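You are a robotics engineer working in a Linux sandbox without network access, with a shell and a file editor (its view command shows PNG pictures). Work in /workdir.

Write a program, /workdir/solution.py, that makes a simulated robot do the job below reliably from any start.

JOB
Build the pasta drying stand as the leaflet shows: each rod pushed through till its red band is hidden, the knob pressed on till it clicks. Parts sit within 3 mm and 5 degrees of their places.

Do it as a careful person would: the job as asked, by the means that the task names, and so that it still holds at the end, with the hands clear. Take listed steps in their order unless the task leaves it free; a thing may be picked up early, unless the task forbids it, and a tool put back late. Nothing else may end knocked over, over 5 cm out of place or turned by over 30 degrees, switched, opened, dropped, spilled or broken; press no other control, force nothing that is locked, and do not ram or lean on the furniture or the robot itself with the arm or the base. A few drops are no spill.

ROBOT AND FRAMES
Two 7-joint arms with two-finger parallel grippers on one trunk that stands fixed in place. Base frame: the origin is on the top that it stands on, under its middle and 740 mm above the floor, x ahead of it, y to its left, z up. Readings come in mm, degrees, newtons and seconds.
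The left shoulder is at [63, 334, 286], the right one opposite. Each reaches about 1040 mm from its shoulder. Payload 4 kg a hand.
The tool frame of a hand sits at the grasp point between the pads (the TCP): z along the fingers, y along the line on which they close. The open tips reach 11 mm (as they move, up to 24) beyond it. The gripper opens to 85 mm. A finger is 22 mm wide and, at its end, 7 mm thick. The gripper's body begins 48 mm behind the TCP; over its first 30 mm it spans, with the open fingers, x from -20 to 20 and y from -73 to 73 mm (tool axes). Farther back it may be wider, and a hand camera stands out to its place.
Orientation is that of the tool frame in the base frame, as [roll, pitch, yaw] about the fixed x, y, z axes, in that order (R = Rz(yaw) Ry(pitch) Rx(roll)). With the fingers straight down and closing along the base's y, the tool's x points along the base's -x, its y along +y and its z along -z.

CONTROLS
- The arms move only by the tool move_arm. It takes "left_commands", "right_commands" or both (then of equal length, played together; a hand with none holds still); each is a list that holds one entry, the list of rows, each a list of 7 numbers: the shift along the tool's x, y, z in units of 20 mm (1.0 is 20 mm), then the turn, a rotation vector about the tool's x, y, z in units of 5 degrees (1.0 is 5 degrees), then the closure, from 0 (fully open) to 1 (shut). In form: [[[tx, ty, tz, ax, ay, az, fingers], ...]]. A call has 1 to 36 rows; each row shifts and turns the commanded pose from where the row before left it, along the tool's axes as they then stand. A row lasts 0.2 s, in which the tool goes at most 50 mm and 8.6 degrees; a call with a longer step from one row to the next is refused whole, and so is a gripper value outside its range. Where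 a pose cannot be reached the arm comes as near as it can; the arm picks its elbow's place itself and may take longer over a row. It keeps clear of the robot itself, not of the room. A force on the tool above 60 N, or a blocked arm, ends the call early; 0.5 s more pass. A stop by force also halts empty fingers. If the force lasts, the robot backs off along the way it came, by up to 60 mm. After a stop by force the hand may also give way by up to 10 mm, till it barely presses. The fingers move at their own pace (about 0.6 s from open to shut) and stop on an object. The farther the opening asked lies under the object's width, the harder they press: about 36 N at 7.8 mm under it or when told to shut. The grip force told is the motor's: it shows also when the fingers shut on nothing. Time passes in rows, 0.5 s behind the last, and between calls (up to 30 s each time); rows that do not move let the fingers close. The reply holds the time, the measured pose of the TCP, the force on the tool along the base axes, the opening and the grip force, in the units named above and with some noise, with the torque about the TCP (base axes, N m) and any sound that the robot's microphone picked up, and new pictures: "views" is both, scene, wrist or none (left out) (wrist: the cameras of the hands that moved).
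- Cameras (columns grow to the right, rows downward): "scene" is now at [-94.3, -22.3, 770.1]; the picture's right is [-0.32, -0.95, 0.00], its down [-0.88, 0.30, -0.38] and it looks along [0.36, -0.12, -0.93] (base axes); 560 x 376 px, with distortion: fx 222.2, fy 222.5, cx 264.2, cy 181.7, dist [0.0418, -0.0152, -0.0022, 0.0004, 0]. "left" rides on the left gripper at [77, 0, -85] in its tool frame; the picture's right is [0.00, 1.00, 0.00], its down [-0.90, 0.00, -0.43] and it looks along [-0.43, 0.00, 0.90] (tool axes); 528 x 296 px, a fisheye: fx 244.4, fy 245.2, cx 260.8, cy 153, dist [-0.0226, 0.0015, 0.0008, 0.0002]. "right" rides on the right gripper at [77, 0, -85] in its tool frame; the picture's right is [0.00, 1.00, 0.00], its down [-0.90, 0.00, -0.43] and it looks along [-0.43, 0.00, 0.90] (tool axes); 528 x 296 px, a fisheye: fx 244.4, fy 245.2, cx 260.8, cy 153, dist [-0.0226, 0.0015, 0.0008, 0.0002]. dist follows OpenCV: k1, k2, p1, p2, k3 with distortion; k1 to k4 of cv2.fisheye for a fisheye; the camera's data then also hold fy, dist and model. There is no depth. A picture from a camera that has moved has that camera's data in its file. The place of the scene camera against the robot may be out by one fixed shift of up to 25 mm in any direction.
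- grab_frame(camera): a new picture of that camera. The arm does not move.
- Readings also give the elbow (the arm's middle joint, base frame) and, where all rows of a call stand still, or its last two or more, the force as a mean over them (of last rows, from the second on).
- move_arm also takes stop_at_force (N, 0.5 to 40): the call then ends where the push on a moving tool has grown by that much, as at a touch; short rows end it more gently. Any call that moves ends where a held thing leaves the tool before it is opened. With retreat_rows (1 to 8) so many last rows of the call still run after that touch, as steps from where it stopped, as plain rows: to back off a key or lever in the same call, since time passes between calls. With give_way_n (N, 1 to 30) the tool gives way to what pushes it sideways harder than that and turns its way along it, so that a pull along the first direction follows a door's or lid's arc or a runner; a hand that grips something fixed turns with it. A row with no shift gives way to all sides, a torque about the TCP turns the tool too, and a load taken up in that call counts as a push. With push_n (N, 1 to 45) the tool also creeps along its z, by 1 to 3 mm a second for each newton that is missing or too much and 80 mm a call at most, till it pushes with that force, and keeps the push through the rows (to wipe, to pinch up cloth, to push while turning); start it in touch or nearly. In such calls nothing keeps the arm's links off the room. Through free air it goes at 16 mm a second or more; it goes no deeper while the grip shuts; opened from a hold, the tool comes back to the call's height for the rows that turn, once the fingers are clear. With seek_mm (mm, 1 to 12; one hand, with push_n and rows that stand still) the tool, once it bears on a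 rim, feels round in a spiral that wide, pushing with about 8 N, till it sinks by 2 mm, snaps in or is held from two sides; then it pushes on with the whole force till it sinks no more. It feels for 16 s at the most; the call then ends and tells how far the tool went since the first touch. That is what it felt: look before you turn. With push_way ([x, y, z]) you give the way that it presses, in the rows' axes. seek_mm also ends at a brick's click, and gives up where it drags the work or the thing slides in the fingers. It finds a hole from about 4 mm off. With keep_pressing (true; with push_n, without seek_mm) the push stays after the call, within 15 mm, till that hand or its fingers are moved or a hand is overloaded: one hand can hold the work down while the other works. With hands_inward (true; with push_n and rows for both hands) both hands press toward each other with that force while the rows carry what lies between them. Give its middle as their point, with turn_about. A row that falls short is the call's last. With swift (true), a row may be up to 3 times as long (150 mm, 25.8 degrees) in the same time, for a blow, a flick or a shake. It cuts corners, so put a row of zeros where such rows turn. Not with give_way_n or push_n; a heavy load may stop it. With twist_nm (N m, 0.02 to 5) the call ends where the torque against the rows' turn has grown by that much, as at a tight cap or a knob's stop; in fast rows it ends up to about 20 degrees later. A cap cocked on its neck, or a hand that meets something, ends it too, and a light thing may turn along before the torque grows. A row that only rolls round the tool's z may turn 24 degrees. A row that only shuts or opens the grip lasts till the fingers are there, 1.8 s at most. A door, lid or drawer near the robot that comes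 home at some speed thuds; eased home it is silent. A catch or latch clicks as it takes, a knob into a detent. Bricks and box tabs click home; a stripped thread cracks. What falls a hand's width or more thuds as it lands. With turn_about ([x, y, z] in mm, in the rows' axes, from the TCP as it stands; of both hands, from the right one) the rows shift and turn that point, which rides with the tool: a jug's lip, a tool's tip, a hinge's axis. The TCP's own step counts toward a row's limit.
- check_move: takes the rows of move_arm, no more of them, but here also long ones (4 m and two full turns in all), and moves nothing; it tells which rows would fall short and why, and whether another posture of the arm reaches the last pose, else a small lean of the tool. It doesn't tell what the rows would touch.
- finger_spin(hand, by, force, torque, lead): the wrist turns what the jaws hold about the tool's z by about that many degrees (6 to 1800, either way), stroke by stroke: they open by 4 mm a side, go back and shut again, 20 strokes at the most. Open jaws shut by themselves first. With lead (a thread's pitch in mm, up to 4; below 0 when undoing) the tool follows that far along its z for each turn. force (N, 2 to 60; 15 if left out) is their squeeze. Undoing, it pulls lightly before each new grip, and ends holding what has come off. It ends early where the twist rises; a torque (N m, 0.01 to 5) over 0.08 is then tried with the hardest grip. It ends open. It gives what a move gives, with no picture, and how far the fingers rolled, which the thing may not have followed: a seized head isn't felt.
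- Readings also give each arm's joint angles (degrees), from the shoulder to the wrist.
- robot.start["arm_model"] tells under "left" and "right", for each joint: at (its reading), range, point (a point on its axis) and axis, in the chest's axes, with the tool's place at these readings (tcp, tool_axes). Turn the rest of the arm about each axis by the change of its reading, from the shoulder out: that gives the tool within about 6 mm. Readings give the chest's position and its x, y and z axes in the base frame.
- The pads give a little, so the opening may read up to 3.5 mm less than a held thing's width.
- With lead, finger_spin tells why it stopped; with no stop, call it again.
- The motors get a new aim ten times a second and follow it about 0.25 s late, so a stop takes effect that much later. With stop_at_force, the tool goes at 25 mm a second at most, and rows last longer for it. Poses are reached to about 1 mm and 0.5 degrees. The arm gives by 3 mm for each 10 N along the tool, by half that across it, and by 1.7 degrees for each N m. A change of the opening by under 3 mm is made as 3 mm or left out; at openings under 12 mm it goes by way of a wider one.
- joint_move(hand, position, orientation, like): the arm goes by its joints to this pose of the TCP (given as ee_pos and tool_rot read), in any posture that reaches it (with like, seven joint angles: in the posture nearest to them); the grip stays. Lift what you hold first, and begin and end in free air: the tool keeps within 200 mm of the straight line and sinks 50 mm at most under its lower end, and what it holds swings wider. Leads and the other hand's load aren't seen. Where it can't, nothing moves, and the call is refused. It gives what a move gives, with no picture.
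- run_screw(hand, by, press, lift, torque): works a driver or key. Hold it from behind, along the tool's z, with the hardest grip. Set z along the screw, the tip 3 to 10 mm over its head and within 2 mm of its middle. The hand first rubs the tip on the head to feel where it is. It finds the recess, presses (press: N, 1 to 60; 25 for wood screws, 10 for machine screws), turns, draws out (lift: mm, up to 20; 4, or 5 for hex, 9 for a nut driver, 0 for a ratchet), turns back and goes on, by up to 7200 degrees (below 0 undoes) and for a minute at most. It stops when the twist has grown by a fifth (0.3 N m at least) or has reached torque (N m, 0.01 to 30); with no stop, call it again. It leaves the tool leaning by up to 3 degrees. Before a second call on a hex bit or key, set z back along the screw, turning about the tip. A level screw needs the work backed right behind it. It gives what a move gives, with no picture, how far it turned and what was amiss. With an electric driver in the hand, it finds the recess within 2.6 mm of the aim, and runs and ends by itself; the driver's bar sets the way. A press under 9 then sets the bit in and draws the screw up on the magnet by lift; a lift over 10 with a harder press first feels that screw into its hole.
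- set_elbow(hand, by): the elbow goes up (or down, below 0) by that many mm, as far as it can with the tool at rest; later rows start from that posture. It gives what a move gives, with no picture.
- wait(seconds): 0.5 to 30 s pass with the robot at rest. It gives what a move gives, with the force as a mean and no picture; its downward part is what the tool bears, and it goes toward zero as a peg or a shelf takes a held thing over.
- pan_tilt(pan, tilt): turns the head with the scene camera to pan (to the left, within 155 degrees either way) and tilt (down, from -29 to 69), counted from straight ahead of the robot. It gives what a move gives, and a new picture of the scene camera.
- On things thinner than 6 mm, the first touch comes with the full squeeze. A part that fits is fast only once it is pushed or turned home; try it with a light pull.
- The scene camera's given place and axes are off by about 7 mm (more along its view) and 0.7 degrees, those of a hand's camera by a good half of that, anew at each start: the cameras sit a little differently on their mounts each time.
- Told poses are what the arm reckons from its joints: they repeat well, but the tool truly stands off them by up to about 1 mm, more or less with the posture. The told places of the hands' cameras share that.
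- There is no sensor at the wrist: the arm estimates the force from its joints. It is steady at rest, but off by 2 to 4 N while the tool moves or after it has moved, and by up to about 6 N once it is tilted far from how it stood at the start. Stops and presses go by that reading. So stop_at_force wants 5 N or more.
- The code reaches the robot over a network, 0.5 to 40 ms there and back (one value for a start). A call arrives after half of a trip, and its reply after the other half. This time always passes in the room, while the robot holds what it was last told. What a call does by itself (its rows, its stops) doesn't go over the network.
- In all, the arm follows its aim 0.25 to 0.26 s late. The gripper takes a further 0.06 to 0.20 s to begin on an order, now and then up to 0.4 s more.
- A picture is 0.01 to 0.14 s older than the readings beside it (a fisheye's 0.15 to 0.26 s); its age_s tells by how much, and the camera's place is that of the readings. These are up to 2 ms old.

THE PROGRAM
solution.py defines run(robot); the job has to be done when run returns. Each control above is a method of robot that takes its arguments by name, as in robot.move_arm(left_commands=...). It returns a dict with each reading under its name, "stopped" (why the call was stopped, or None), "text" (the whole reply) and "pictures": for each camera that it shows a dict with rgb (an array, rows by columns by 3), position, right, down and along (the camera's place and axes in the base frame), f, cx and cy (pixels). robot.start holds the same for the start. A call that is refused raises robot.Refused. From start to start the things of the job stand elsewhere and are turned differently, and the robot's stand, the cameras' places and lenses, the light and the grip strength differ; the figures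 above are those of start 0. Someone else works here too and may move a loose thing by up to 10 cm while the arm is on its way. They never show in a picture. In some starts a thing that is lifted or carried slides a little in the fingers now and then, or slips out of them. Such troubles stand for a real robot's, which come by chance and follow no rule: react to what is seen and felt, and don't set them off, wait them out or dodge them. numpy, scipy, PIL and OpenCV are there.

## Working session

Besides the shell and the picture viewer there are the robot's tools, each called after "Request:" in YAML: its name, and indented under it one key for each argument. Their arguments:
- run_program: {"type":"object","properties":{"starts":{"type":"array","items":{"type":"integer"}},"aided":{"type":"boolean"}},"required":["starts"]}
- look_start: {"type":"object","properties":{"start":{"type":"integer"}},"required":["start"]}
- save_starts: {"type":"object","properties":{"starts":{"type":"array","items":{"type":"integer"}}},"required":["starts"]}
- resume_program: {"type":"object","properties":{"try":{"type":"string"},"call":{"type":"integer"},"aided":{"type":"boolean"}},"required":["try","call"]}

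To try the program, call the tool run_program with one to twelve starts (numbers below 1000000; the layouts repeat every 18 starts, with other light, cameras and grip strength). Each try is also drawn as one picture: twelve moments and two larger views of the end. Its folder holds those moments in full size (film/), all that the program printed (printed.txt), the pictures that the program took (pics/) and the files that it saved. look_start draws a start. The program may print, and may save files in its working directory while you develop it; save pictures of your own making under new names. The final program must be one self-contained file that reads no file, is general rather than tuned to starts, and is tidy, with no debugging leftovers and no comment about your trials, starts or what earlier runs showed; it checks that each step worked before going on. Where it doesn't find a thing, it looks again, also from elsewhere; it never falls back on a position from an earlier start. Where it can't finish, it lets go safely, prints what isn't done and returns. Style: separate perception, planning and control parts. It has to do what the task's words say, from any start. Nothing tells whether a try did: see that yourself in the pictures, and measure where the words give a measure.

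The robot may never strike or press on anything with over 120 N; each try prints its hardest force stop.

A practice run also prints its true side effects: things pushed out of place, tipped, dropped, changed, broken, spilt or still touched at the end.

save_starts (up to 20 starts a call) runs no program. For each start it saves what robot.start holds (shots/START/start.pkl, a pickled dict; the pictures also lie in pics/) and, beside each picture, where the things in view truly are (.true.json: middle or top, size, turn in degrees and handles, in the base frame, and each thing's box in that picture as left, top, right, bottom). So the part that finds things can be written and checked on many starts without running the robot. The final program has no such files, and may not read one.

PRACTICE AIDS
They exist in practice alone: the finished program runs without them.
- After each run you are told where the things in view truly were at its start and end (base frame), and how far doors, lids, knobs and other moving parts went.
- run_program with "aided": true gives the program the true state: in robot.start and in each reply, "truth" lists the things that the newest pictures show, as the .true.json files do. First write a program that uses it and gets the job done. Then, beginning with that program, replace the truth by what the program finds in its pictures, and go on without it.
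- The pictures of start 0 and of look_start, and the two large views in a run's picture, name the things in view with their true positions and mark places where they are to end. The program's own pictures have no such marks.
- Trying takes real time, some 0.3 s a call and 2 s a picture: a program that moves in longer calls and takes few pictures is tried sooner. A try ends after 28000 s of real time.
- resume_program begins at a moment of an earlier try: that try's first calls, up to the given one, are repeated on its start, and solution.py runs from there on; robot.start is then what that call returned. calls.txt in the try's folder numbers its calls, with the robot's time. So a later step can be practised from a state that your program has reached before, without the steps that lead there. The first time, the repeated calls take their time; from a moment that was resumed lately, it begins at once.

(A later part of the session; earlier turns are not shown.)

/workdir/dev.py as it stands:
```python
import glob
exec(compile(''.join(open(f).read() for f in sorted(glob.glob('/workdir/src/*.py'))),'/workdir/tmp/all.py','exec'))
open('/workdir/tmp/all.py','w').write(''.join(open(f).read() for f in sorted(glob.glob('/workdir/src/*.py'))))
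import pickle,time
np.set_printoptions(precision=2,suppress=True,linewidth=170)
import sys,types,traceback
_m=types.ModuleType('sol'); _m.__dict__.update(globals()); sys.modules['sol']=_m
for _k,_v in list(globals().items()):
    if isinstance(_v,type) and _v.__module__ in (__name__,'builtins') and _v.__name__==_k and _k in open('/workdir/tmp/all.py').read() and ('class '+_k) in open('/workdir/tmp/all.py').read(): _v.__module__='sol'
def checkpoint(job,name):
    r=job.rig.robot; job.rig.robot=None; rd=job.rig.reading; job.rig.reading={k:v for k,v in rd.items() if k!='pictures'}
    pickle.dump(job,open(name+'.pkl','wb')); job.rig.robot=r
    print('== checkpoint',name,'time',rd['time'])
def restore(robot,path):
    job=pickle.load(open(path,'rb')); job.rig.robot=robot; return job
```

```bash
cd /workdir && cat src/c3_find.py src/d_kin.py src/e_space.py
```

```text
# =============================================================================
# Perception: finding things on the table
# =============================================================================

BASES = [(62, y, 0, 62, y, 0, 52) for y in (-333, 333)] + [(-10, 0, 0, 20, 0, 0, 60)]


class Raster:
    """A grid of cells over the table and its surroundings."""

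    CELL = 3.0
    ORIGIN = np.array([-240.0, -990.0])
    SHAPE = (300, 610)
    places = ORIGIN + CELL * np.moveaxis(np.indices(SHAPE), 0, -1)

    @classmethod
    def at(cls, image, points):
        cells = np.moveaxis((np.asarray(points)[..., :2] - cls.ORIGIN) / cls.CELL, -1, 0)
        values = ndimage.map_coordinates(image, cells.reshape(2, -1), order=1, mode="nearest")
        return values.reshape(cells.shape[1:])

    @classmethod
    def distance(cls, mask):
        """How far each cell is from the mask."""
        if not mask.any():
            return np.full(cls.SHAPE, 1e3, np.float32)
        return cls.CELL * cv2.distanceTransform(np.uint8(~mask), cv2.DIST_L2, 5)

    @classmethod
    def grown(cls, mask, by):
        return cls.distance(mask) <= by if by > 0 else cls.distance(~mask) > -by

    @classmethod
    def under(cls, capsules, margin=0.0):
        """The cells under these capsules."""
        mask = np.zeros(cls.SHAPE, np.uint8)
        for capsule in np.reshape(capsules, (-1, 7)):
            ends = [np.round((capsule[i:i + 2] - cls.ORIGIN) / cls.CELL)[::-1].astype(int)
                    for i in (0, 3)]
            cv2.line(mask, *ends, 1, max(1, round(2 * (capsule[6] + margin) / cls.CELL)))
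        return mask > 0


def from_above(view, height):
    """Pixels of the raster's cells at this height, and how well the view shows each."""
    points = np.insert(Raster.places, 2, height, axis=-1)
    pixels, rays = view.project(points), view.eye - points
    steepness = rays[..., 2] / np.linalg.norm(rays, axis=-1)
    return pixels, view.sample(view.clear, pixels) * (steepness > 0.42) * steepness ** 8


def mosaic(views, material, height):
    """A material's map at this height, from the steepest views; and which cells were seen."""
    total, weight = np.zeros((2, *Raster.SHAPE))
    for view in views:
        pixels, quality = from_above(view, height)
        total += quality * view.sample(getattr(view, material), pixels)
        weight += quality
    return np.float32(total / (weight + 1e-9)), weight > 0


class Ground:
    """The table: where it is, what is bare, and where something bulky stands."""

    def __init__(self, views=()):
        self.to_upright = Raster.distance(Raster.places[..., 0] < 80)
        self.to_fixture = np.zeros(Raster.SHAPE, np.float32)
        if views:
            self.find_table(views)

    def find_table(self, views):
        self.bare = np.zeros(Raster.SHAPE, bool)
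        for view in views:
            pixels, quality = from_above(view, 4.0)
            self.bare |= (quality > 0) & (view.sample(view.table, pixels) > 0.6)
        wide = Raster.grown(Raster.grown(self.bare, -8), 8)
        labels, _ = ndimage.label(Raster.grown(wide, 30))
        wide &= labels == np.bincount(labels[wide]).argmax()
        hull = cv2.convexHull(np.argwhere(wide)[:, ::-1].astype(np.int32))
        self.top = cv2.fillConvexPoly(np.zeros(Raster.SHAPE, np.uint8), hull, 1) > 0
        self.bulky = Raster.grown(Raster.grown(~self.bare, -75), 75)
        self.area = self.top & ~self.bulky
        front = Raster.places[self.top][:, 0].max()
        upright = self.bulky & (Raster.places[..., 0] < front - 60) & ~Raster.under(BASES, 45)
        self.to_upright = Raster.distance(Raster.grown(Raster.grown(upright, -30), 30))

    def find_fixtures(self, views, parts):
        """Marks the brown rack and cradle, which the parts hide in places."""
        brown = (mosaic(views, "brown", 15.0)[0] > 0.5) & Raster.grown(self.area, -9)
        brown &= ~Raster.under(BASES, 15)
        for part in parts:
            brown &= ~Raster.under(part.capsules_at(part.pose), 1 if isinstance(part, (Rod, Post)) else 9)
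        brown = ndimage.binary_opening(brown, np.ones((2, 2)))
        labels, count = ndimage.label(Raster.grown(brown, 24))
        fixtures = np.zeros(Raster.SHAPE, np.uint8)
        for label in range(1, count + 1):
            cells = np.argwhere(brown & (labels == label))
            if len(cells) >= 10:
                cv2.fillConvexPoly(fixtures, cv2.convexHull(np.int32(cells[:, ::-1])), 1)
        self.to_fixture = Raster.distance(fixtures > 0)
        self.to_border = Raster.distance((fixtures > 0) | ~self.area | Raster.under(BASES))

    def gaps(self, centres, radii):
        """How far spheres are from the fixtures and from anything upright."""
        return np.minimum(*(np.hypot(Raster.at(beside, centres), np.maximum(centres[..., 2] - top, 0))
                            for beside, top in ((self.to_fixture, 26), (self.to_upright, 285)))) - radii


def template_peaks(image, ground, length, width, count):
    """Centres and azimuths of the places that look most like a strip of this size."""
    half = int((length / 2 + 15) / Raster.CELL)
    offsets = Raster.CELL * (np.moveaxis(np.indices((2 * half + 1,) * 2), 0, -1) - half)
    azimuths = np.arange(0, 180, 3)
    scores = []
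    for azimuth in azimuths:
        along, across = (np.abs(offsets @ heading(azimuth + turn)[:2]) for turn in (0, 90))
        body = (along < length / 2 - 3) & (across < width / 2 - 2)
        flank = (along < length / 2) & (np.abs(across - width / 2 - 7) < 4)
        tip = (np.abs(along - length / 2 - 9) < 5) & (across < width / 2)
        kernel = body / body.sum() - 0.5 * flank / flank.sum() - 0.2 * tip / tip.sum()
        scores.append(cv2.filter2D(image, -1, np.float32(kernel), borderType=cv2.BORDER_CONSTANT))
    best, turns = np.max(scores, axis=0) * ground.area, azimuths[np.argmax(scores, axis=0)]
    for _ in range(count):
        for cell in peaks_of(best, 0.4, 0, 1):
            centre, run = np.r_[Raster.places[cell], 0], heading(turns[cell]) * length / 2
            best[Raster.under([[*centre - run, *centre + run, 28]])] = 0
            yield Raster.places[cell], turns[cell]


def peaks_of(scores, least, spacing, count):
    scores = scores.copy()
    for _ in range(count):
        cell = np.unravel_index(scores.argmax(), scores.shape)
        if scores[cell] < least:
            return
        yield cell
        scores[np.linalg.norm(Raster.places - Raster.places[cell], axis=-1) < spacing] = 0


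def looks(views, material, points):
    """A material's mean over sets of points (the last axis but one) in the views that show them."""
    total = weight = 0
    for view in views:
        pixels = view.project(points)
        seen = view.sample(view.clear, pixels) * (200 / np.linalg.norm(points - view.eye, axis=-1)) ** 4
        image = view.rgb[..., 1].copy() if material == "light" else getattr(view, material)
        total, weight = total + (seen * view.sample(image, pixels)).sum(-1), weight + seen.sum(-1)
    return total / (weight + 1e-6)


def best_views(views, point, count=3):
    """The nearest views that show this point."""
    showing = [view for view in views if view.sample(view.clear, view.project(point[None]))[0] > 0.5
               and view.eye[2] - point[2] > 0.4 * np.linalg.norm(view.eye - point)]
    return sorted(showing, key=lambda view: np.linalg.norm(view.eye - point))[:count]


def best_guess(guesses, slack, views, kinds, least, reach=7.0):
    """The guess whose outline fits best, after its fit, or None."""
    rated = []
    for part in guesses:
        near = best_views(views, part.centre)
        if near:
            fit = Fit({part: slack}, near, reach)
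            part.rating = sum(weight * fit.share(part, kind) for kind, weight in kinds.items())
            rated.append(part)
    best = max(rated, key=lambda part: part.rating, default=None)
    return best if best and best.rating > least else None


def find_bars(views, ground):
    wood = mosaic(views, "wood", 24.0)[0] * ground.area
    found = []
    for centre, azimuth in template_peaks(wood, ground, Bar.LENGTH, Bar.WIDTH, 4):
        guesses = [kind(frame([*centre, 0], Z, heading(azimuth))) for kind in (LowerBar, UpperBar)]
        found.append(best_guess(guesses, FLAT, views, {RIM: 0.5, HOLLOW: 0.5}, 0.45))
    found = sorted(filter(None, found), key=lambda bar: bar.rating)
    return list({type(bar): bar for bar in found}.values())


def rolled_to_holes(post, views):
    """Turns a post about its axis until its holes lie on the dark spots in the views."""
    rolls = np.arange(0, 180, 3)
    darkness = np.zeros(len(rolls))
    mouths = np.array([(hole[:3, 3], way * hole[:3, 2]) for hole in Post.holes for way in (-1, 1)])
    for view in views:
        place = view.tools[post.carrier] @ post.pose if post.carrier else post.pose
        axes = np.array([mouths[:, 1] @ (place[:3, :3] @ rotation(roll * Z)).T for roll in rolls])
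        points = apply(place, mouths[:, 0]) + (Post.RADIUS - 1) * axes
        pixels = view.project(points)
        weights = ramp((unit(view.eye - points) * axes).sum(-1), 0.5, 0.9)
        weights *= view.sample(view.clear, pixels)
        light = view.sample(view.rgb, pixels)[..., 1]
        if weights.sum() > 0:
            darkness += (weights * (np.average(light, weights=weights) - light)).sum(1)
    post.pose = post.pose @ pose(axes=rotation(rolls[darkness.argmax()] * Z))
    return post


def find_post(views, ground):
    wood = mosaic(views, "wood", 27.0)[0] * ground.area
    guesses = []
    for centre, azimuth in template_peaks(wood, ground, 330, 2 * Post.RADIUS, 3):
        for axis in (heading(azimuth), -heading(azimuth)):
            post = Post(frame([*centre, 27] - axis * 138, axis, Z))
            near = best_views(views, post.centre)
            if near:
                Fit({post: LYING}, near, 12.0)
                guesses.append(rolled_to_holes(post, near))
    weights = {RIM: 0.3, HOLLOW: 0.35, TIP: 0.35}
    post = best_guess(guesses, [5, 5, 4, 5, 5, 5], views, weights, 0.4, 6.0)
    return [post] if post else []


def find_rods(views, ground):
    """Each rod is found by its red band, from which its wood runs out both ways."""
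    azimuths = np.arange(0, 180, 1.5)
    reaches = np.r_[-140:-24:8, 28:144:8]
    lines = np.array([reaches[:, None] * heading(azimuth) for azimuth in azimuths])
    aside = np.array([12 * heading(azimuth + 90) for azimuth in azimuths])[:, None]
    rods, spots = [], []
    for view in views:
        pixels, quality = from_above(view, 12.0)
        redness = ndimage.gaussian_filter(view.sample(view.red, pixels), 1.5)
        for cell in peaks_of(redness * (quality > 0.06) * Raster.grown(ground.area, -6), 0.4, 21, 14):
            spots.append((-quality[cell], len(spots), view, np.r_[Raster.places[cell], 12.0]))
    for _, _, view, spot in sorted(spots):
        sight = unit(spot - view.eye)
        if any(np.linalg.norm(np.cross(apply(rod.pose, np.outer((-20, -10, 0, 10, 20), Z)) - spot,
                                       sight), axis=1).min() < 12 for rod in rods):
            continue
        stripe = (looks([view], "wood", spot + lines) - 0.25 * looks([view], "wood", spot + lines + aside)
                  - 0.25 * looks([view], "wood", spot + lines - aside))
        if stripe.max() < 0.4:
            continue
        axis = heading(azimuths[stripe.argmax()])
        along = np.arange(-40, 41, 2.0)
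        paint = view.sample(view.red, view.project(spot + along[:, None] * axis)) + 1e-6
        spot = spot + np.average(along, weights=paint) * axis
        guesses = [Rod(frame(spot + sight * (height - 12) / sight[2], axis, Z)) for height in (6, 18)]
        rod = best_guess(guesses, LYING, views, {RIM: 0.8, BAND: 0.2}, 0.33, 5.0)
        rods += [rod] if rod and 2 < rod.centre[2] < 40 else []
    distinct = []
    for rod in sorted(rods, key=lambda rod: -rod.rating):
        if all(np.linalg.norm((rod.centre - other.centre)[:2]) > 11 for other in distinct):
            distinct.append(rod)
    return distinct


def find_knob(views, ground):
    brown = mosaic(views, "brown", Knob.RADIUS)[0]
    table = mosaic(views, "table", Knob.RADIUS)[0]
    radii = Raster.CELL * np.hypot(*(np.indices((23, 23)) - 11))
    core, halo = np.float32(radii < 15), np.float32(np.abs(radii - 27) < 4)
    scores = (cv2.filter2D(brown, -1, core / core.sum() - 0.7 * halo / halo.sum())
              + 0.2 * cv2.filter2D(table, -1, halo / halo.sum() - core / core.sum()))
    guesses = []
    for cell in peaks_of(scores * Raster.grown(ground.area, -6), 0.35, 30, 4):
        centre = np.r_[Raster.places[cell], Knob.RADIUS]
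        guesses += [Knob(frame(centre + 3 * axis, axis, Z)) for axis in ring(8)]
    knob = best_guess(guesses, [5, 5, 0.5, 6, 6, 25], views, {BROWN: 1.0}, 0.5, 5.0)
    return [knob] if knob else []


FINDERS = {LowerBar: find_bars, UpperBar: find_bars, Post: find_post, Rod: find_rods, Knob: find_knob}


def resting_slack(part):
    return FLAT if isinstance(part, Bar) else LYING


def find_parts(views, ground, kinds=FINDERS):
    finders = dict.fromkeys(FINDERS[kind] for kind in kinds)
    return [part for finder in finders for part in finder(views, ground) if type(part) in kinds]


def calibrate(views):
    """Finds the cameras' mounts from overlapping views of the parts."""
    for reach in (14.0, 7.0, 4.0):
        kinds = [kind for kind in FINDERS if reach < 10 or kind is not Rod]
        parts = find_parts(views, Ground(views), kinds)
        for view in views:
            view.camera.certainty = Camera.UNKNOWN
        if parts:
            Fit({part: resting_slack(part) for part in parts}, views, reach, calibrate=6)

# =============================================================================
# Planning: kinematics
# =============================================================================

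class Chain:
    """Forward and inverse kinematics of one arm."""

    def __init__(self, start, side):
        model = start["arm_model"][side]
        chest = pose(start["chest position"], np.array(start["chest axes"]).T)
        self.limits = np.array(model["range"], float)
        self.points = apply(chest, model["point"])
        self.axes = unit(np.array(model["axis"]) @ chest[:3, :3].T)
        self.tool = chest @ pose(model["tcp"], np.array(model["tool_axes"]).T)
        upright = self.forward(-np.array(model["at"], float))
        self.tool, self.points, self.axes = upright
        self.tool = frame(self.tool[:3, 3], self.tool[:3, 2], self.tool[:3, 0])
        self.shoulder = np.array([*self.points[0, :2], self.points[1, 2]])
        heights = [*self.points[[1, 3, 5], 2], self.tool[2, 3]]
        self.upper_arm, self.forearm, self.hand = np.diff(heights)
        self.signs = np.sign(self.axes[:, 1] + self.axes[:, 2])

    def forward(self, q):
        """Tool pose, joint points and joint axes; q may be a stack of postures."""
        q = np.asarray(q, float)
        stack = np.radians(q.reshape(-1, 7))
        turns = Rotation.from_rotvec((stack[..., None] * self.axes).reshape(-1, 3))
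        turns = turns.as_matrix().reshape(-1, 7, 3, 3)
        links = np.tile(np.eye(4), (len(stack), 7, 1, 1))
        links[..., :3, :3] = turns
        links[..., :3, 3] = self.points - np.einsum("njab,jb->nja", turns, self.points)
        for j in range(1, 7):
            links[:, j] = links[:, j - 1] @ links[:, j]
        points = np.einsum("njab,jb->nja", links[..., :3, :3], self.points) + links[..., :3, 3]
        axes = np.einsum("njab,jb->nja", links[..., :3, :3], self.axes)
        result = links[:, 6] @ self.tool, points, axes
        return tuple(r[0] for r in result) if q.ndim == 1 else result

    def follow(self, q, target):
        """The posture near q that reaches the target, or None."""
        q = np.array(q, float)
        for _ in range(25):
            tool, points, axes = self.forward(q)
            error = np.r_[(target[:3, 3] - tool[:3, 3]) / 300,
                          np.radians(rotation_vector(target[:3, :3] @ tool[:3, :3].T))]
            if np.linalg.norm(error) < 5e-4:
                return q
            J = np.vstack([np.cross(axes, tool[:3, 3] - points).T / 300, axes.T])
            step = np.degrees(J.T @ np.linalg.solve(J @ J.T + 2e-4 * np.eye(6), error))
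            q += step * min(1.0, 15 / np.abs(step).max())
        return None

    def room(self, q):
        """How far the nearest joint is from its end."""
        return float(np.minimum(q - self.limits[:, 0], self.limits[:, 1] - q).min())

    def postures(self, target):
        """Elbow-up postures that reach the target, the most relaxed first."""
        line = target[:3, 3] - self.hand * target[:3, 2] - self.shoulder
        reach, a, b = np.linalg.norm(line), self.upper_arm, self.forearm
        if not 245 < reach < a + b - 12:
            return
        line = line / reach
        up = unit(Z - line * line[2])
        lift = np.arccos((a * a + reach * reach - b * b) / (2 * a * reach))
        guesses = []
        for swivel in (0, 15, -15, 30, -30, 45, -45):
            upper = np.cos(lift) * line + np.sin(lift) * rotation(line * swivel) @ up
            fore = unit(line * reach - upper * a)
            hinge = unit(np.cross(upper, fore))
            elbow = np.column_stack([np.cross(hinge, upper), hinge, upper])
            wrist = np.column_stack([np.cross(hinge, fore), hinge, fore])
            bend = np.degrees(np.arccos(upper @ fore))
            rest = wrist.T @ target[:3, :3] @ self.tool[:3, :3].T
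            for flips in itertools.product((1, -1), repeat=2):
                q = self.signs * np.r_[zyz(elbow, flips[0]), bend, zyz(rest, flips[1])]
                if self.room(q) > 0 and max(abs(q[2]), abs(q[4])) < 125:
                    cost = (abs(swivel) + 0.25 * (abs(q[2]) + abs(q[4]))
                            + 2 * max(0, 25 - self.room(q)))
                    guesses.append((cost, q))
        for _, guess in sorted(guesses, key=lambda g: g[0]):
            q = self.follow(guess, target)
            if q is not None and self.room(q) > 3:
                yield q


def zyz(matrix, flip):
    """Euler angles about z, y, z; flip is the sign of the middle one."""
    return np.degrees([np.arctan2(flip * matrix[1, 2], flip * matrix[0, 2]),
                       flip * np.arccos(np.clip(matrix[2, 2], -1, 1)),
                       np.arctan2(flip * matrix[2, 1], -flip * matrix[2, 0])])


# =============================================================================
# Planning: clearances and paths
# =============================================================================

CAMERA = frame([77, 0, -85], [-0.43, 0, 0.903], Y)     # in the tool frame
OPEN = 85.0
MAST = [(-10, 0, 0, -10, 0, 40, 60), (-70, 0, 105, 45, 0, 105, 36),
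        (-10, 0, 60, -160, 0, 700, 30), (-160, 0, 750, -120, 0, 760, 95)]


def finger_reach(opening):
    """How far the finger tips stand beyond the TCP."""
    return float(np.interp(opening, [0, 25, 38, 51, 70, 85], [24.3, 23.8, 22.6, 20.8, 16.4, 11]))


def hand_spheres(opening):
    """Rows of x, y, z, radius in the tool frame that cover a hand."""
    half, tip = opening / 2, finger_reach(opening)
    finger = [(x, half + 3.5, tip - back, 4) for x in (-7, 0, 7) for back in (4, 12)]
    finger += [(x, half + 8, tip - 26, 8) for x in (-4, 4)]
    finger += [(0, half + 12, tip - 44, 13), (0, 30 + 0.55 * half, -56, 19)]
    spheres = finger + [(x, -y, z, r) for x, y, z, r in finger]
    spheres += [(0, 0, -70, 24), (0, 22, -88, 30), (0, -22, -88, 30), (0, 0, -115, 42)]
    spheres += [(0, 0, z, 47) for z in (-160, -205, -255, -305)]
    spheres += [(84, y, -100, 22) for y in (-10, 10)] + [(55, 0, -120, 24)]
    return np.array(spheres, float)


def spheres_along(capsules, spacing=1.0):
    """Rows of x, y, z, radius that fill these capsules."""
    rows = []
    for capsule in np.asarray(capsules, float).reshape(-1, 7):
        start, end, radius = capsule[:3], capsule[3:6], capsule[6]
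        count = 1 + int(np.ceil(np.linalg.norm(end - start) / (spacing * radius + 8)))
        rows += [(*point, radius) for point in np.linspace(start, end, count)]
    return np.array(rows).reshape(-1, 4)


def limb_spheres(chain, postures):
    """Tool poses, and spheres that cover upper arm and forearm, for a stack of postures."""
    tools, points, _ = chain.forward(postures)
    shoulder, elbow, wrist = points[:, 1, None], points[:, 3, None], points[:, 5, None]
    share = np.linspace(0.2, 1, 6)[None, :, None]
    centres = np.concatenate([shoulder + share * (elbow - shoulder),
                              elbow + share * (wrist - elbow)], axis=1)
    return tools, centres, np.repeat([56.0, 48.0], 6)


class Space:
    """What one arm has to keep clear of."""

    def __init__(self, chain, capsules, ground, opening, load=()):
        self.chain = chain
        self.capsules = np.array([*MAST, *capsules], float)
        self.column = np.array([[*chain.shoulder[:2], 0, *chain.shoulder, 56]])
        self.ground = ground
        self.carried = np.vstack([hand_spheres(opening), spheres_along(load)])

    def gaps(self, centres, radii, capsules):
        apart = segment_distances(centres, capsules[:, :3], capsules[:, 3:6]) - capsules[:, 6]
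        return apart.min(-1) - radii

    def room_gaps(self, centres, radii):
        return np.minimum(self.gaps(centres, radii, self.capsules), self.ground.gaps(centres, radii))

    def hand_gap(self, tools, table=True):
        """Clearance of the hand and its load at each tool pose."""
        tools = np.reshape(tools, (-1, 4, 4))
        radii = self.carried[:, 3]
        centres = self.carried[:, :3] @ tools[:, :3, :3].transpose(0, 2, 1) + tools[:, None, :3, 3]
        gaps = np.minimum(self.room_gaps(centres, radii), self.gaps(centres, radii, self.column))
        height = centres[..., 2] - radii
        return np.minimum(gaps, height if table else np.where(radii > 10, height, np.inf)).min(1)

    def limb_gap(self, postures):
        _, centres, radii = limb_spheres(self.chain, np.reshape(postures, (-1, 7)))
        return np.minimum(self.room_gaps(centres, radii), centres[..., 2] - radii).min(1)

    def gap(self, postures):
        postures = np.reshape(postures, (-1, 7))
        return np.minimum(self.hand_gap(self.chain.forward(postures)[0]), self.limb_gap(postures))

    def track(self, q, targets):
        """The postures along straight moves through the targets, or None."""
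        postures, here = [], self.chain.forward(q)[0]
        for target in targets:
            far, turn = separation(here, target)
            steps = 1 + int(max(far / 40, turn / 10))
            for step in range(1, steps + 1):
                q = self.chain.follow(q, between(here, target, step / steps))
                if q is None or self.chain.room(q) < 1.5:
                    return None
                postures.append(q)
            here = target
        return np.array(postures)

    def posture_for(self, targets, margin=10.0):
        """A posture at the first target from which the arm can go through the others."""
        for q in itertools.islice(self.chain.postures(targets[0]), 5):
            postures = self.track(q, targets)
            if postures is not None and self.limb_gap(postures).min() > margin:
                return q
        return None

    def path(self, start, goal):
        """Postures that lead from start to goal on straight lines of the joints, or None."""
        ends = np.array([start, goal])
        end_gaps = self.gap(ends)
        end_tools = self.chain.forward(ends)[0]

        def free(a, b, margin):
            line = np.linspace(a, b, 2 + int(np.abs(a - b).max() / 2.5))
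            tools = self.chain.forward(line)[0]
            needed = np.full(len(line), margin)
            for tool, gap in zip(end_tools, end_gaps):
                away = np.linalg.norm(tools[:, :3, 3] - tool[:3, 3], axis=1)
                needed = np.minimum(needed, gap - 4 + 0.15 * away)
            return bool(np.all(self.gap(line) > needed))

        if free(start, goal, 30.0):
            return [start, goal]
        nodes = [start, goal, *self.stations(start, goal)]
        for margin in (30.0, 12.0):
            route = shortest_route(np.array(nodes), lambda a, b: free(a, b, margin))
            if route:
                return route
        return None

    def stations(self, start, goal):
        """Postures in free air that a path may lead through."""
        stations = []
        for q in (start, goal):
            tool = self.chain.forward(q)[0]
            outward = unit((tool[:3, 3] - self.chain.shoulder) * [1, 1, 0])
            for offset in (90 * Z, 200 * Z, 330 * Z, -110 * tool[:3, 2], 120 * outward + 60 * Z,
                           120 * outward + 220 * Z, 110 * (Z - tool[:3, 2])):
                stations.append(self.chain.follow(q, shifted(tool, offset)))
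        inward = -np.sign(self.chain.shoulder[1])
        for azimuth, reach, height in itertools.product((-35, 0, 35), (330, 520), (200, 430)):
            ahead = heading(inward * azimuth)
            place = self.chain.shoulder * [1, 1, 0] + reach * ahead + height * Z
            q = next(self.chain.postures(frame(place, -Z, ahead)), None)
            if q is not None:
                stations += [np.r_[q[:6], roll] for roll in np.linspace(start[6], goal[6], 3)]
        return [q for q in stations
                if q is not None and self.chain.room(q) > 2 and self.gap(q)[0] > 12]


def joint_distance(a, b):
    return np.linalg.norm((a - b) * [1, 1, 0.7, 1, 0.5, 0.7, 0.5], axis=-1)


def shortest_route(nodes, free):
    """The shortest chain of free edges from node 0 to node 1; edges are checked as needed."""
    lengths = joint_distance(nodes[:, None], nodes[None]) + 8
    checked = set()
    for _ in range(400):
        distances, previous = csgraph.dijkstra(lengths, indices=0, return_predecessors=True)
        if not np.isfinite(distances[1]):
            return None
        route = [1]
        while route[0] != 0:
            route.insert(0, previous[route[0]])
        for a, b in itertools.pairwise(route):
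            if (a, b) not in checked:
                checked.add((a, b))
                if not free(nodes[a], nodes[b]):
                    lengths[a, b] = lengths[b, a] = np.inf
                    break
        else:
            return [nodes[i] for i in route]
    return None


def camera_pose(eye, target, side):
    """The tool pose whose camera looks from eye at target; side points to the picture's top."""
    along = unit(np.subtract(target, eye))
    return frame(eye, along, np.cross(along, side)) @ inverse(CAMERA)
```

```bash
cd /workdir && cat src/f_plan.py src/g_hand.py
```

```text
# =============================================================================
# Planning: grips, places and viewpoints
# =============================================================================

HOVER = 90.0            # how far back from a grip the hand takes its last look
SWEEP = 140.0           # radius that the feet need when the stand is turned
HALF_TURN = pose(axes=rotation(180 * Z))
UPPER_ON_LOWER = pose(axes=rotation(90 * Z))
POST_ON_LOWER = pose(Bar.HEIGHT * Z)
KNOB_ON_POST = pose((Post.LENGTH + Knob.DEPTH) * Z)


class World:
    """What is known of the table and the parts."""

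    def __init__(self, hands):
        self.hands = hands
        self.ground = Ground()
        self.loose = []         # parts that lie about
        self.built = []         # parts of the stand, in the leaflet's order
        self.site = None        # where the stand is built

    def find(self, kind, among=None):
        parts = self.loose + self.built if among is None else among
        return next((part for part in parts if isinstance(part, kind)), None)

    def move_stand(self, member, place):
        motion = place @ inverse(member.pose)
        for part in self.built:
            part.pose = motion @ part.pose

    def space(self, hand, opening=None, without=(), load=(), alone=False):
        """The space of a hand; alone leaves the other arm out, which can be moved away."""
        capsules = [part.capsules_at(part.pose) for part in self.loose + self.built
                    if not part.carrier and part not in without]
        for other in self.hands:
            if other is not hand:
                spheres = other.spheres()
                spheres = spheres[-7:] if alone else spheres
                capsules.append(np.hstack([spheres[:, :3], spheres]))
                if other.part and other.part not in without:
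                    capsules.append(other.part.capsules_at(other.pose @ other.part.pose))
        opening = hand.opening if opening is None else opening
        return Space(hand.chain, np.vstack(capsules), self.ground, opening, load)

    def travel_space(self, hand):
        return self.space(hand, load=hand.part.capsules_at(hand.part.pose) if hand.part else ())

    def room_map(self, without=()):
        """How far each cell of the table is from anything."""
        capsules = [part.capsules_at(part.pose) for part in self.loose + self.built
                    if not part.carrier and part not in without]
        taken = Raster.under(np.vstack([np.zeros((0, 7)), *capsules]))
        return np.minimum(self.ground.to_border, Raster.distance(taken))


def backed(tool, distance):
    return tool @ pose(-distance * Z)


class Grip:
    """A way to take hold of a part that lies on the table."""

    def __init__(self, part, point, along, lean, roll, depths, openings, cost):
        """The fingers close across along, the camera's side; they lean toward it and roll round it.

        depths are the least and the best length of finger beyond the point.
        """
        tool = frame(point, -Z, along)
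        tool = turned(tool, roll * tool[:3, 0], point) @ pose(axes=rotation(-lean * Y))
        corners = [(x, side * (opening / 2 + rim), finger_reach(opening))
                   for x in (-8, 8) for side in (-1, 1) for rim in (0, 6)
                   for opening in (part.width, max(openings))]
        tool = backed(tool, finger_reach(part.width) - depths[1])
        rise = max(0.0, (apply(tool, corners)[:, 2].min() - 1.3) / tool[2, 2])
        self.possible = depths[1] - rise >= depths[0]
        self.hold = inverse(backed(tool, rise)) @ part.pose     # the part in the tool frame
        self.part, self.openings, self.cost = part, openings, cost + 0.5 * rise
        self.opening = self.posture = None

    @property
    def tool(self):
        return self.tool_for(self.part.pose)

    def tool_for(self, place):
        return place @ inverse(self.hold)


def bar_grips(bar, offsets):
    """offsets maps the distance from the bar's middle, on the camera's far side, to a cost."""
    for (offset, cost), way, lean in itertools.product(offsets.items(), (1, -1), (0, 12, -12, 24, -24)):
        along = way * bar.pose[:3, 0]
        yield Grip(bar, bar.centre - offset * along, along, lean, 0, (6, 11), (74, 66, 60),
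                   cost + 0.6 * abs(lean))


def post_grips(post):
    for height, way, lean, roll in itertools.product((130, 110, 150, 170), (1, -1), (0, 12, -12, 24),
                                                     (0, 12, -12, 24, -24)):
        yield Grip(post, apply(post.pose, height * Z), way * post.pose[:3, 2], way * lean, roll,
                   (10, 19), (62, 54, 48), 0.15 * abs(height - 130) + 0.3 * abs(lean) + 0.4 * abs(roll))


def rod_grips(rod, offsets):
    """offsets maps the distance from the rod's middle, on the camera's side, to a cost."""
    for (offset, cost), way, lean in itertools.product(offsets.items(), (1, -1), (0, 12, -12, 24)):
        along = way * rod.pose[:3, 2]
        yield Grip(rod, rod.centre + offset * along, along, lean, 0, (3.5, 13), (36, 29, 23),
                   cost + 0.8 * abs(lean))


def knob_grips(knob, turns=(0,)):
    """turns are the angles between the camera's side and the knob's top."""
    for turn, lean, roll in itertools.product(turns, (20, 10, 0, 28, -15), (0, 12, -12)):
        along = heading(azimuth_of(knob.pose[:3, 2]) + turn)
        yield Grip(knob, knob.centre, along, lean, roll, (8, 14), (60, 52, 44),
                   0.3 * abs(lean - 20) + 0.6 * abs(roll) + 0.05 * abs(turn))


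def fingers_fit(world, hand, grip, tool, without):
    """The widest of a grip's openings with which the hand can come to the tool pose, or None."""
    tools = [backed(tool, back) for back in (0, 12, 30, 55)]
    for margin in (5.0, 1.5):
        for opening in grip.openings:
            space = world.space(hand, opening, without, alone=True)
            if space.hand_gap(tools, table=False).min() > margin:
                return opening
    return None


def reach_for(world, hand, grip):
    """Whether this hand can take the grip; if so, its opening and posture are noted."""
    tool = grip.tool
    if not grip.possible or next(hand.chain.postures(tool), None) is None:
        return False
    grip.opening = fingers_fit(world, hand, grip, tool, [grip.part])
    space = world.space(hand, OPEN, alone=True)
    if grip.opening is None or space.hand_gap(backed(tool, HOVER))[0] < 8:
        return False
    grip.posture = space.posture_for([backed(tool, HOVER), tool, shifted(tool, 70 * Z)])
    return grip.posture is not None


def reach_down(world, hand, grip, place, rise=70.0):
    """The posture above a place from which the hand can set its part down there, or None."""
    tool = grip.tool_for(place)
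    if next(hand.chain.postures(tool), None) is None:
        return None
    touched = [grip.part] + [part for part in world.built if isinstance(part, Post)]
    if fingers_fit(world, hand, grip, tool, touched) is None:
        return None
    space = world.space(hand, without=[grip.part], alone=True)
    return space.posture_for([shifted(tool, rise * Z), tool, backed(tool, 60)])


def plan_carry(world, hands, grips, places):
    """The cheapest hand, grip and place for a part, or None; places(grip) lists the good places."""
    options = []
    for hand, grip in itertools.product(hands, list(grips)):
        first = next(hand.chain.postures(grip.tool), None) if grip.possible else None
        if first is not None:
            strain = 0.04 * abs(first[6]) + 0.3 * max(0, 25 - hand.chain.room(first))
            options.append((grip.cost + strain + 0.1 * max(0, 45 - abs(first[3])), hand, grip))
    for _, hand, grip in sorted(options, key=lambda option: option[0])[:60]:
        if reach_for(world, hand, grip):
            for place in places(hand, grip):
                return hand, grip, place
    return None


def reachable(world, places, rise=70.0):
    """Makes a list of places into a choice for plan_carry."""
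    def choose(hand, grip):
        return (place for place in places if reach_down(world, hand, grip, place, rise) is not None)
    return choose


def choose_site(world):
    """The middle of the stand: within reach of both arms, with as little to clear away as can be."""
    left, right = (np.linalg.norm(Raster.places - hand.chain.shoulder[:2], axis=-1)
                   for hand in world.hands)
    cost = 0.08 * np.abs(left - 1.45 * right) + 0.06 * np.abs(Raster.places[..., 0] - 310)
    cost += 2.0 * np.maximum(SWEEP + 12 - world.ground.to_border, 0)
    cost += 30.0 * np.maximum(SWEEP - world.ground.to_border, 0)
    cost += 3.0 * (np.maximum(left - 620, 0) + np.maximum(330 - left, 0) + np.maximum(right - 500, 0)
                   + np.maximum(250 - right, 0) + np.maximum(230 - Raster.places[..., 0], 0))
    for part in world.loose:
        gap = Raster.distance(Raster.under(part.capsules_at(part.pose)))
        if isinstance(part, (Rod, Knob)):
            cost += 30 * (gap < SWEEP + 3)
        elif not isinstance(part, LowerBar):
            cost += 0.6 * np.maximum(100 - gap, 0)
    return np.r_[Raster.places[np.unravel_index(cost.argmin(), cost.shape)], 0.0]


def in_the_way(world):
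    """The loose rods and knob that the stand's feet would meet."""
    def gap(part):
        capsules = part.capsules_at(part.pose)
        return (segment_distances(world.site, capsules[:, :3], capsules[:, 3:6]) - capsules[:, 6]).min()
    return [part for part in world.loose if isinstance(part, (Rod, Knob)) and gap(part) < SWEEP - 3]


def footprint_room(room, part, places):
    """How much room a part would have at each of these poses."""
    spheres = spheres_along(part.capsules, 0.4)
    places = np.asarray(places)
    centres = spheres[:, :3] @ places[:, :3, :3].transpose(0, 2, 1) + places[:, None, :3, 3]
    return (Raster.at(room, centres) - spheres[:, 3]).min(1)


def lower_bar_places(world, bar):
    """Poses of the lower bar at the site that leave room for the upper one across it."""
    yaws = sorted(range(-180, 180, 10), key=lambda yaw: abs(wrap(yaw + 25, 180)))
    places = np.array([frame(world.site, Z, heading(yaw)) for yaw in yaws])
    upper = world.find(UpperBar)
    fits = ((footprint_room(world.room_map([bar]), bar, places) > 8)
            & (footprint_room(world.room_map([bar, upper]), bar, places @ UPPER_ON_LOWER) > 4))
    return places[fits]


def spare_places(world, part, count=40):
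    """Free places on the table, outside the stand's site, where a part can wait."""
    from_site = np.linalg.norm(Raster.places - world.site[:2], axis=-1) - SWEEP
    room = np.minimum(world.room_map([part]), from_site)
    cells = Raster.places[::5, ::5][room[::5, ::5] > part.width / 2 + 12]
    resting = part.pose.copy()
    resting[:2, 3] = 0
    if isinstance(part, Rod):
        resting = frame(Rod.RADIUS * Z, heading(azimuth_of(part.pose[:3, 2])), Z)
    turns = np.arange(-180, 180, 15 if part.capsules[0][:3] != part.capsules[0][3:6] else 45)
    places = np.array([pose(axes=rotation(turn * Z)) @ resting for turn in turns])
    places = np.tile(places, (len(cells), 1, 1))
    places[:, :2, 3] = np.repeat(cells, len(turns), axis=0)
    clear = footprint_room(room, part, places)
    reach = np.linalg.norm(places[:, :2, 3] - world.hands[1].chain.shoulder[:2], axis=1)
    cost = (0.03 * np.linalg.norm(places[:, :3, 3] - part.pose[:3, 3], axis=1)
            + 0.04 * np.abs(np.tile(turns, len(cells))) + 1.0 * np.maximum(28 - clear, 0)
            + 0.15 * np.maximum(np.abs(reach - 400) - 140, 0))
    chosen = []
    for place in places[clear > 10][np.argsort(cost[clear > 10])]:
        if len(chosen) == count:
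            break
        if all(far > 50 or turn > 35 for far, turn in (separation(place, other) for other in chosen)):
            chosen.append(place)
    return chosen


def viewpoints(target, azimuths, elevations, distances):
    """Tool poses whose camera looks at the target, the likeliest first."""
    for distance, elevation, azimuth in itertools.product(distances, elevations, azimuths):
        way = np.cos(np.radians(elevation)) * heading(azimuth) + np.sin(np.radians(elevation)) * Z
        for side in (heading(azimuth), -heading(azimuth)):
            yield camera_pose(target + distance * way, target, side)


def choose_viewpoint(world, hand, tools, margin=18.0):
    """Of these tool poses, the free one that is nearest to the arm, and its posture; or None."""
    space = world.space(hand)
    tools = np.array(list(tools))
    options = []
    for rank, tool in enumerate(tools[space.hand_gap(tools) > margin]):
        q = next(hand.chain.postures(tool), None)
        if q is not None and space.limb_gap(q)[0] > margin:
            cost = joint_distance(q, hand.joints) + 4 * max(0, 20 - hand.chain.room(q)) + 2 * rank
            options.append((cost, tool, q))
    return min(options, key=lambda option: option[0])[1:] if options else None

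# =============================================================================
# Control: one arm
# =============================================================================

class Trouble(Exception):
    """A step did not work as planned."""


class Hand:
    """One arm with its gripper and camera."""

    def __init__(self, rig, side):
        self.rig, self.side = rig, side
        self.chain = Chain(rig.reading, side)
        self.aim = self.pose                # the pose that the arm was last told
        self.closure = 0.0
        self.camera = Camera(side)
        self.part = None                    # the part that it carries

    def read(self, name):
        return np.array(self.rig.reading[f"{self.side}_{name}"], float)

    @property
    def pose(self):
        axes = Rotation.from_euler("xyz", self.read("tool_rot"), degrees=True).as_matrix()
        return pose(self.read("ee_pos"), axes)

    @property
    def joints(self):
        return self.read("joint angles")

    @property
    def opening(self):
        return float(self.read("gripper_width"))

    @property
    def force(self):
        return self.read("ft_force")

    def holds(self, part):
        return -5.0 < self.opening - part.width < 2.5

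    def picture(self):
        picture = self.rig.robot.grab_frame(camera=self.side)["pictures"][self.side]
        screens = [spheres_along(MAST)]
        screens += [hand.spheres(-95 if hand is self else -np.inf) for hand in self.rig.hands]
        tools = {hand.side: hand.pose for hand in self.rig.hands}
        return View(picture, self.camera, tools, np.vstack(screens))

    def spheres(self, behind=-np.inf):
        """Spheres that cover the arm, and the hand as far back along the tool as given."""
        hand = hand_spheres(self.opening)
        hand = hand[hand[:, 2] > behind]
        _, centres, radii = limb_spheres(self.chain, self.joints[None])
        shoulder = self.chain.shoulder
        return np.vstack([np.column_stack([apply(self.pose, hand[:, :3]), hand[:, 3]]),
                          np.column_stack([centres[0], radii]),
                          spheres_along([[*shoulder[:2], 30, *shoulder, 54]], 0.6)])

    def play(self, poses, rest=0, **options):
        """Goes through the poses, one a row.  Returns why it stopped early, or None."""
        poses = [*poses, *[poses[-1] if len(poses) else self.aim] * rest]
        start = self.aim
        for first in range(0, len(poses), 36):
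            batch = [self.aim, *poses[first:first + 36]]
            steps = [inverse(a) @ b for a, b in itertools.pairwise(batch)]
            rows = [[*(step[:3, 3] / 20).tolist(), *(rotation_vector(step[:3, :3]) / 5).tolist(),
                     self.closure] for step in steps]
            reply = self.rig.call("move_arm", **{f"{self.side}_commands": [rows]}, **options)
            self.aim = batch[-1]
            far, turn = separation(self.aim, self.pose)
            if reply["stopped"] or far > 12 or turn > 5 or "push_n" in options:
                self.aim = self.pose
                return reply["stopped"] or ("fell short" if "push_n" not in options else None)
        if separation(start, self.aim)[0] > 30 and np.linalg.norm(self.force) < 5:
            self.aim = between(self.aim, self.pose, 0.25)
        return None

    def slide(self, *targets, speed=150.0, rest=0, **options):
        """Straight moves of the tool; speed is in mm a second."""
        poses, here = [], self.aim
        for target in targets:
            far, turn = separation(here, target)
            count = 1 + int(max(far / (0.2 * speed), turn / min(8.0, 0.08 * speed)))
            poses += [between(here, target, (i + 1) / count) for i in range(count)]
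            here = target
        return self.play(poses, rest, **options)

    def set_opening(self, opening, rest=3):
        """Without rows of rest, the fingers move along with the next move."""
        self.closure = float(np.clip(1 - opening / OPEN, 0, 1))
        self.play([], rest)

    def take_posture(self, target, q):
        angles = Rotation.from_matrix(target[:3, :3]).as_euler("xyz", degrees=True)
        try:
            reply = self.rig.call("joint_move", hand=self.side, position=target[:3, 3].tolist(),
                                  orientation=angles.tolist(), like=q.tolist())
        except self.rig.robot.Refused:
            return False
        self.aim = self.pose if reply["stopped"] else target
        return not reply["stopped"]

    def travel(self, space, target, q, rest=0):
        """Goes through free air to the target, and arrives in about the posture q."""
        route = space.path(self.joints, q)
        if route is None:
            raise Trouble(f"the {self.side} arm has no free path")
        poses = []
        here = self.joints
        for station in route[1:]:
            last = station is route[-1]
            begin = poses[-1] if poses else self.aim
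            end = target if last else self.chain.forward(station)[0]
            leg = self.rows_along(here, station, begin, end)
            postures = space.track(here, leg)
            if postures is not None and space.limb_gap(postures).min() > 8:
                poses, here = poses + leg, postures[-1]
                continue
            if self.play(poses) or not self.take_posture(end, station):
                raise Trouble(f"the {self.side} arm was stopped on its way")
            poses, here = [], self.joints
        drifted = np.abs(here - q).max() > 22
        if self.play(poses, 0 if drifted else rest):
            raise Trouble(f"the {self.side} arm was stopped on its way")
        if np.abs(self.joints - q).max() > 22:
            self.take_posture(target, q)
            self.play([], rest)
        elif drifted:
            self.play([], rest)

    def rows_along(self, q0, q1, begin, end):
        """Tool poses, a row apart, along a straight line of the joints; eased at both ends."""
        share = np.linspace(0, 1, 41)
        tools = self.chain.forward(q0 + share[:, None] * (q1 - q0))[0]
        costs = [max(far / 44, turn / 7.6) for far, turn in map(separation, tools, tools[1:])]
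        progress = np.r_[0, np.cumsum(costs)]
        count = int(np.ceil(progress[-1])) + 1
        sizes = np.ones(count)
        sizes[[0, -1]] = 0.5
        marks = np.interp(np.cumsum(sizes) / sizes.sum() * progress[-1], progress, share)
        marks[-1] = 1.0
        first, last = inverse(tools[0]) @ begin, inverse(tools[-1]) @ end
        tools = self.chain.forward(q0 + marks[:, None] * (q1 - q0))[0]
        return [tool @ between(first, last, mark) for tool, mark in zip(tools, marks)]


class Rig:
    """The robot: its two hands, its latest readings and what it has heard."""

    def __init__(self, robot):
        self.robot, self.reading = robot, robot.start
        self.clicks = 0
        self.hands = self.left, self.right = Hand(self, "left"), Hand(self, "right")

    def call(self, control, **arguments):
        self.reading = getattr(self.robot, control)(**arguments)
        self.clicks += "click" in self.reading["text"].lower()
        return self.reading

    def other(self, hand):
        return self.right if hand is self.left else self.left
```

```bash
cd /workdir && cat src/h_job.py fake.py
```

```text
# =============================================================================
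# Control: looking, taking and setting down
# =============================================================================

# Survey views as eye, target and azimuth of the picture's top, for the left and the right hand.
SURVEY = ([((270, 130, 450), (220, 130, 0), -172), ((300, 290, 380), (260, 300, 0), -90),
           ((400, 230, 360), (270, 210, 0), 0)],
          [((270, -570, 450), (230, -570, 0), -178), ((330, -280, 380), (260, -230, 0), -90),
           ((400, -430, 360), (260, -430, 0), 0)])
KIT = {LowerBar: 1, UpperBar: 1, Post: 1, Rod: 9, Knob: 1}


class Worker:
    """The skills that the steps of the job share."""

    def __init__(self, robot):
        self.rig = Rig(robot)
        self.hands = self.left, self.right = self.rig.hands
        self.world = World(self.hands)

    def go(self, hand, tool, posture=None, rest=0):
        """Takes a hand through free air to a tool pose."""
        space = self.world.travel_space(hand)
        posture = space.posture_for([tool]) if posture is None else posture
        if posture is None:
            raise Trouble(f"the {hand.side} arm cannot reach {tool[:3, 3].round()}")
        hand.travel(space, tool, posture, rest)

    def park(self, hand):
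        """Takes an empty hand out of the other one's way."""
        outward = 22 * np.sign(hand.chain.shoulder[1])
        tool = frame(hand.chain.shoulder * [1, 1, 0] + 400 * heading(outward) + 260 * Z, -Z,
                     heading(outward))
        if np.linalg.norm(hand.pose[:3, 3] - tool[:3, 3]) > 110:
            self.go(hand, tool)

    def look(self, hand, tools):
        """A picture from the handiest of these tool poses, or None if none can be reached."""
        choice = choose_viewpoint(self.world, hand, tools)
        if choice is None:
            return None
        self.go(hand, *choice, rest=2)
        return hand.picture()

    def look_down(self, hand, point, height):
        tools = [camera_pose(point * [1, 1, 0] + height * Z + shift, point, heading(azimuth))
                 for shift in (0 * X, 70 * X, 140 * X, 100 * (X + Y), 100 * (X - Y))
                 for azimuth in range(-180, 180, 45)]
        return self.look(hand, tools)

    def nearest_free_hand(self, point):
        free = [hand for hand in self.hands if hand.closure < 0.99 and not hand.part]
        return min(free, key=lambda hand: abs(np.linalg.norm((point - hand.chain.shoulder)[:2]) - 300))

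    def missing(self):
        parts = self.world.loose + self.world.built
        return [kind for kind, count in KIT.items() if sum(type(p) is kind for p in parts) < count]

    def survey(self):
        """Looks over the whole table and notes where the loose parts are."""
        views = []
        for hand, places in zip(self.hands, SURVEY):
            hand.set_opening(OPEN, 0)
            for eye, target, azimuth in places:
                self.go(hand, camera_pose(eye, target, heading(azimuth)), rest=2)
                views.append(hand.picture())
        calibrate(views)
        world = self.world
        world.ground = Ground(views)
        world.loose = find_parts(views, world.ground)
        world.ground.find_fixtures(views, world.loose)

    def check_place(self, part, view):
        """Measures a loose part anew.  Tells whether it still lies where it did."""
        seen = copy.copy(part)
        fit = Fit({seen: resting_slack(part) * [1, 1, 0.25, 0.3, 0.3, 1]}, [view], 6.0)
        print("check", part.name, (seen.centre - part.centre).round(1), fit.support[seen].T.astype(int).tolist())
        marks = {Rod: BAND, Knob: BROWN}.get(type(part), HOLLOW)
        if fit.share(seen) < 0.5 or fit.share(seen, marks) < 0.3:
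            return False
        part.pose = seen.pose
        return True

    def take(self, hand, grip):
        """Picks a part up."""
        part = grip.part
        self.park(self.rig.other(hand))
        hand.set_opening(OPEN, 0)
        self.go(hand, backed(grip.tool, HOVER), grip.posture, rest=2)
        if not self.check_place(part, hand.picture()):
            raise Trouble(f"the {part.name} is not where it was")
        tool = grip.tool
        hand.set_opening(grip.opening, 0)
        hand.slide(backed(tool, 8 + part.width), speed=100)
        if hand.slide(tool, speed=25, stop_at_force=8):
            hand.slide(backed(tool, HOVER))
            raise Trouble(f"the fingers met something at the {part.name}")
        hand.set_opening(max(part.width - 11, 0) if part.width > 20 else 0, 4)
        print("grip", part.name, hand.opening, hand.force, separation(hand.pose, tool))
        if not hand.holds(part):
            hand.set_opening(grip.opening)
            hand.slide(backed(tool, HOVER))
            raise Trouble(f"the fingers missed the {part.name}")
        part.pose, part.carrier, hand.part = grip.hold, hand.side, part
        stopped = hand.slide(shifted(tool, 12 * Z), speed=40) or hand.slide(shifted(tool, 70 * Z), rest=1)
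        if stopped or not hand.holds(part):
            raise Trouble(f"the {part.name} slipped out of the fingers")

    def check_hold(self, hand, view=None):
        """Measures how a part lies in the hand that holds it."""
        part, before = hand.part, hand.part.pose
        fit = Fit({part: GRIPPED}, [view or hand.picture()], 6.0)
        change = part.pose @ inverse(before)
        print("hold", part.name, change[:3, 3].round(2), rotation_vector(change[:3, :3]).round(2), round(fit.share(part), 2))

    def let_go(self, hand, opening, retreat=60.0):
        part, tool = hand.part, hand.pose
        hand.set_opening(opening, 3)
        if part:
            part.pose, part.carrier, hand.part = tool @ part.pose, None, None
        hand.slide(backed(hand.aim, retreat), speed=100)

    def set_down(self, hand, grip, place):
        """Lays the carried part on the table."""
        part = hand.part
        self.go(hand, shifted(grip.tool_for(place), 70 * Z), reach_down(self.world, hand, grip, place), rest=2)
        self.check_hold(hand)
        tool = place @ inverse(part.pose)
        opening = fingers_fit(self.world, hand, grip, tool, [part]) or min(grip.openings)
        hand.slide(shifted(tool, 6 * Z), speed=80)
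        print("down", hand.slide(shifted(tool, -1 * Z), speed=10, stop_at_force=6), hand.force, hand.pose[2, 3] - tool[2, 3])
        self.let_go(hand, opening)


# =============================================================================
# Control: the steps of the job
# =============================================================================

class Builder(Worker):

    def put_aside(self, part):
        world = self.world
        grips = {Rod: lambda: rod_grips(part, {0: 0, 40: 2, -40: 2, 80: 6, -80: 6}),
                 Knob: lambda: knob_grips(part, (0, 180, 30, -30, 150, -150))}
        grips = grips.get(type(part), lambda: bar_grips(part, {42: 0, -42: 0, 70: 5, -70: 5}))()
        plan = plan_carry(world, self.hands, grips, reachable(world, spare_places(world, part)))
        if plan is None:
            raise Trouble(f"there is no way to put the {part.name} aside")
        print("aside", part.name, plan[0].side, plan[2][:3, 3])
        self.take(*plan[:2])
        self.set_down(*plan)

    def clear_site(self):
        self.world.site = choose_site(self.world)
        print("site", self.world.site)
        for part in in_the_way(self.world):
            self.put_aside(part)

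    def lay_lower_bar(self):
        world = self.world
        bar = world.find(LowerBar)
        grips = bar_grips(bar, {42: 0, -42: 2, 70: 6, -70: 8})
        plan = plan_carry(world, self.hands, grips, reachable(world, lower_bar_places(world, bar)))
        self.take(*plan[:2])
        self.set_down(*plan)
        world.loose.remove(bar)
        world.built.append(bar)

    def lay_upper_bar(self):
        world = self.world
        lower, bar = world.find(LowerBar), world.find(UpperBar)
        grips = bar_grips(bar, {44: 0, 62: 5, -44: 30})
        places = [lower.pose @ UPPER_ON_LOWER @ turn for turn in (np.eye(4), HALF_TURN)]
        hand, grip, place = plan_carry(world, self.hands, grips, reachable(world, places))
        relative = inverse(lower.pose) @ place
        self.take(hand, grip)
        self.go(hand, shifted(grip.tool_for(place), 60 * Z), reach_down(world, hand, grip, place), rest=2)
        for height in (22, 18, None):
            fit = Fit({bar: GRIPPED, lower: FLAT}, [hand.picture()], 5.0)
            error = inverse(lower.pose @ relative) @ hand.pose @ bar.pose
            print("upper", error[:3, 3].round(2), rotation_vector(error[:3, :3]).round(2), fit.share(bar), fit.share(lower), fit.doubt(bar))
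            tool = lower.pose @ relative @ inverse(bar.pose)
            if height:
                hand.slide(shifted(tool, height * Z), speed=40, rest=2)
        for height in (14, 11, 8, 5, 2, 0, -2):
            stopped = hand.slide(shifted(tool, height * Z), speed=10, stop_at_force=15, rest=2)
            print(height, stopped, hand.force, (hand.pose[:3, 3] - tool[:3, 3]).round(1), self.rig.clicks)
        self.let_go(hand, 70, 70)
        hand.play([], 2)
        fit = Fit({bar: FLAT * [1, 1, 30, 30, 30, 1], lower: FLAT}, [hand.picture()], 4.0)
        error = inverse(lower.pose @ relative) @ bar.pose
        print("laid", error[:3, 3].round(2), rotation_vector(error[:3, :3]).round(2), fit.share(bar), fit.share(lower))
        world.loose.remove(bar)
        world.built.append(bar)
exec(open('/workdir/dev.py').read())
def fake_job(s):
    st=pickle.load(open(f'shots/{s}/start.pkl','rb')); R=types.SimpleNamespace(start=st); job=Builder(R)
    P,g=pickle.load(open(f'tmp/world{s}.pkl','rb')); w=job.world; w.ground.__dict__.update(g)
    w.ground.to_border=Raster.distance((w.ground.to_fixture==0)|~w.ground.area|Raster.under(BASES))
    w.loose=[globals()[n](T) for n,T in P]; return job
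if __name__=='__main__':
  for s in map(int,sys.argv[1:]):
    job=fake_job(s); w=job.world; t0=time.time()
    def take(h,g): print('   take',g.part.name[:5],h.side,'cost',round(g.cost),g.opening,end=' ')
    def down(h,g,p): g.part.pose=p; print('->',p[:2,3].round(),round(azimuth_of(p[:3,0 if isinstance(g.part,Bar) else 2])))
    job.take=take; job.set_down=down
    try:
        print(s,end=' '); job.clear_site(); job.lay_lower_bar()
        lower,bar=w.find(LowerBar),w.find(UpperBar)
        h,g,p=plan_carry(w,job.hands,bar_grips(bar,{44:0,62:5,-44:30}),reachable(w,[lower.pose@UPPER_ON_LOWER@t for t in (np.eye(4),HALF_TURN)])); take(h,g); down(h,g,p)
        w.loose.remove(bar); w.built.append(bar); post=w.find(Post)
        h,g,p=plan_carry(w,job.hands,post_grips(post),reachable(w,[lower.pose@POST_ON_LOWER@t for t in (np.eye(4),HALF_TURN)])); take(h,g); print(g.tool_for(p)[:3,2],round(time.time()-t0,1))
    except Exception as e: print('FAIL',repr(e))
```

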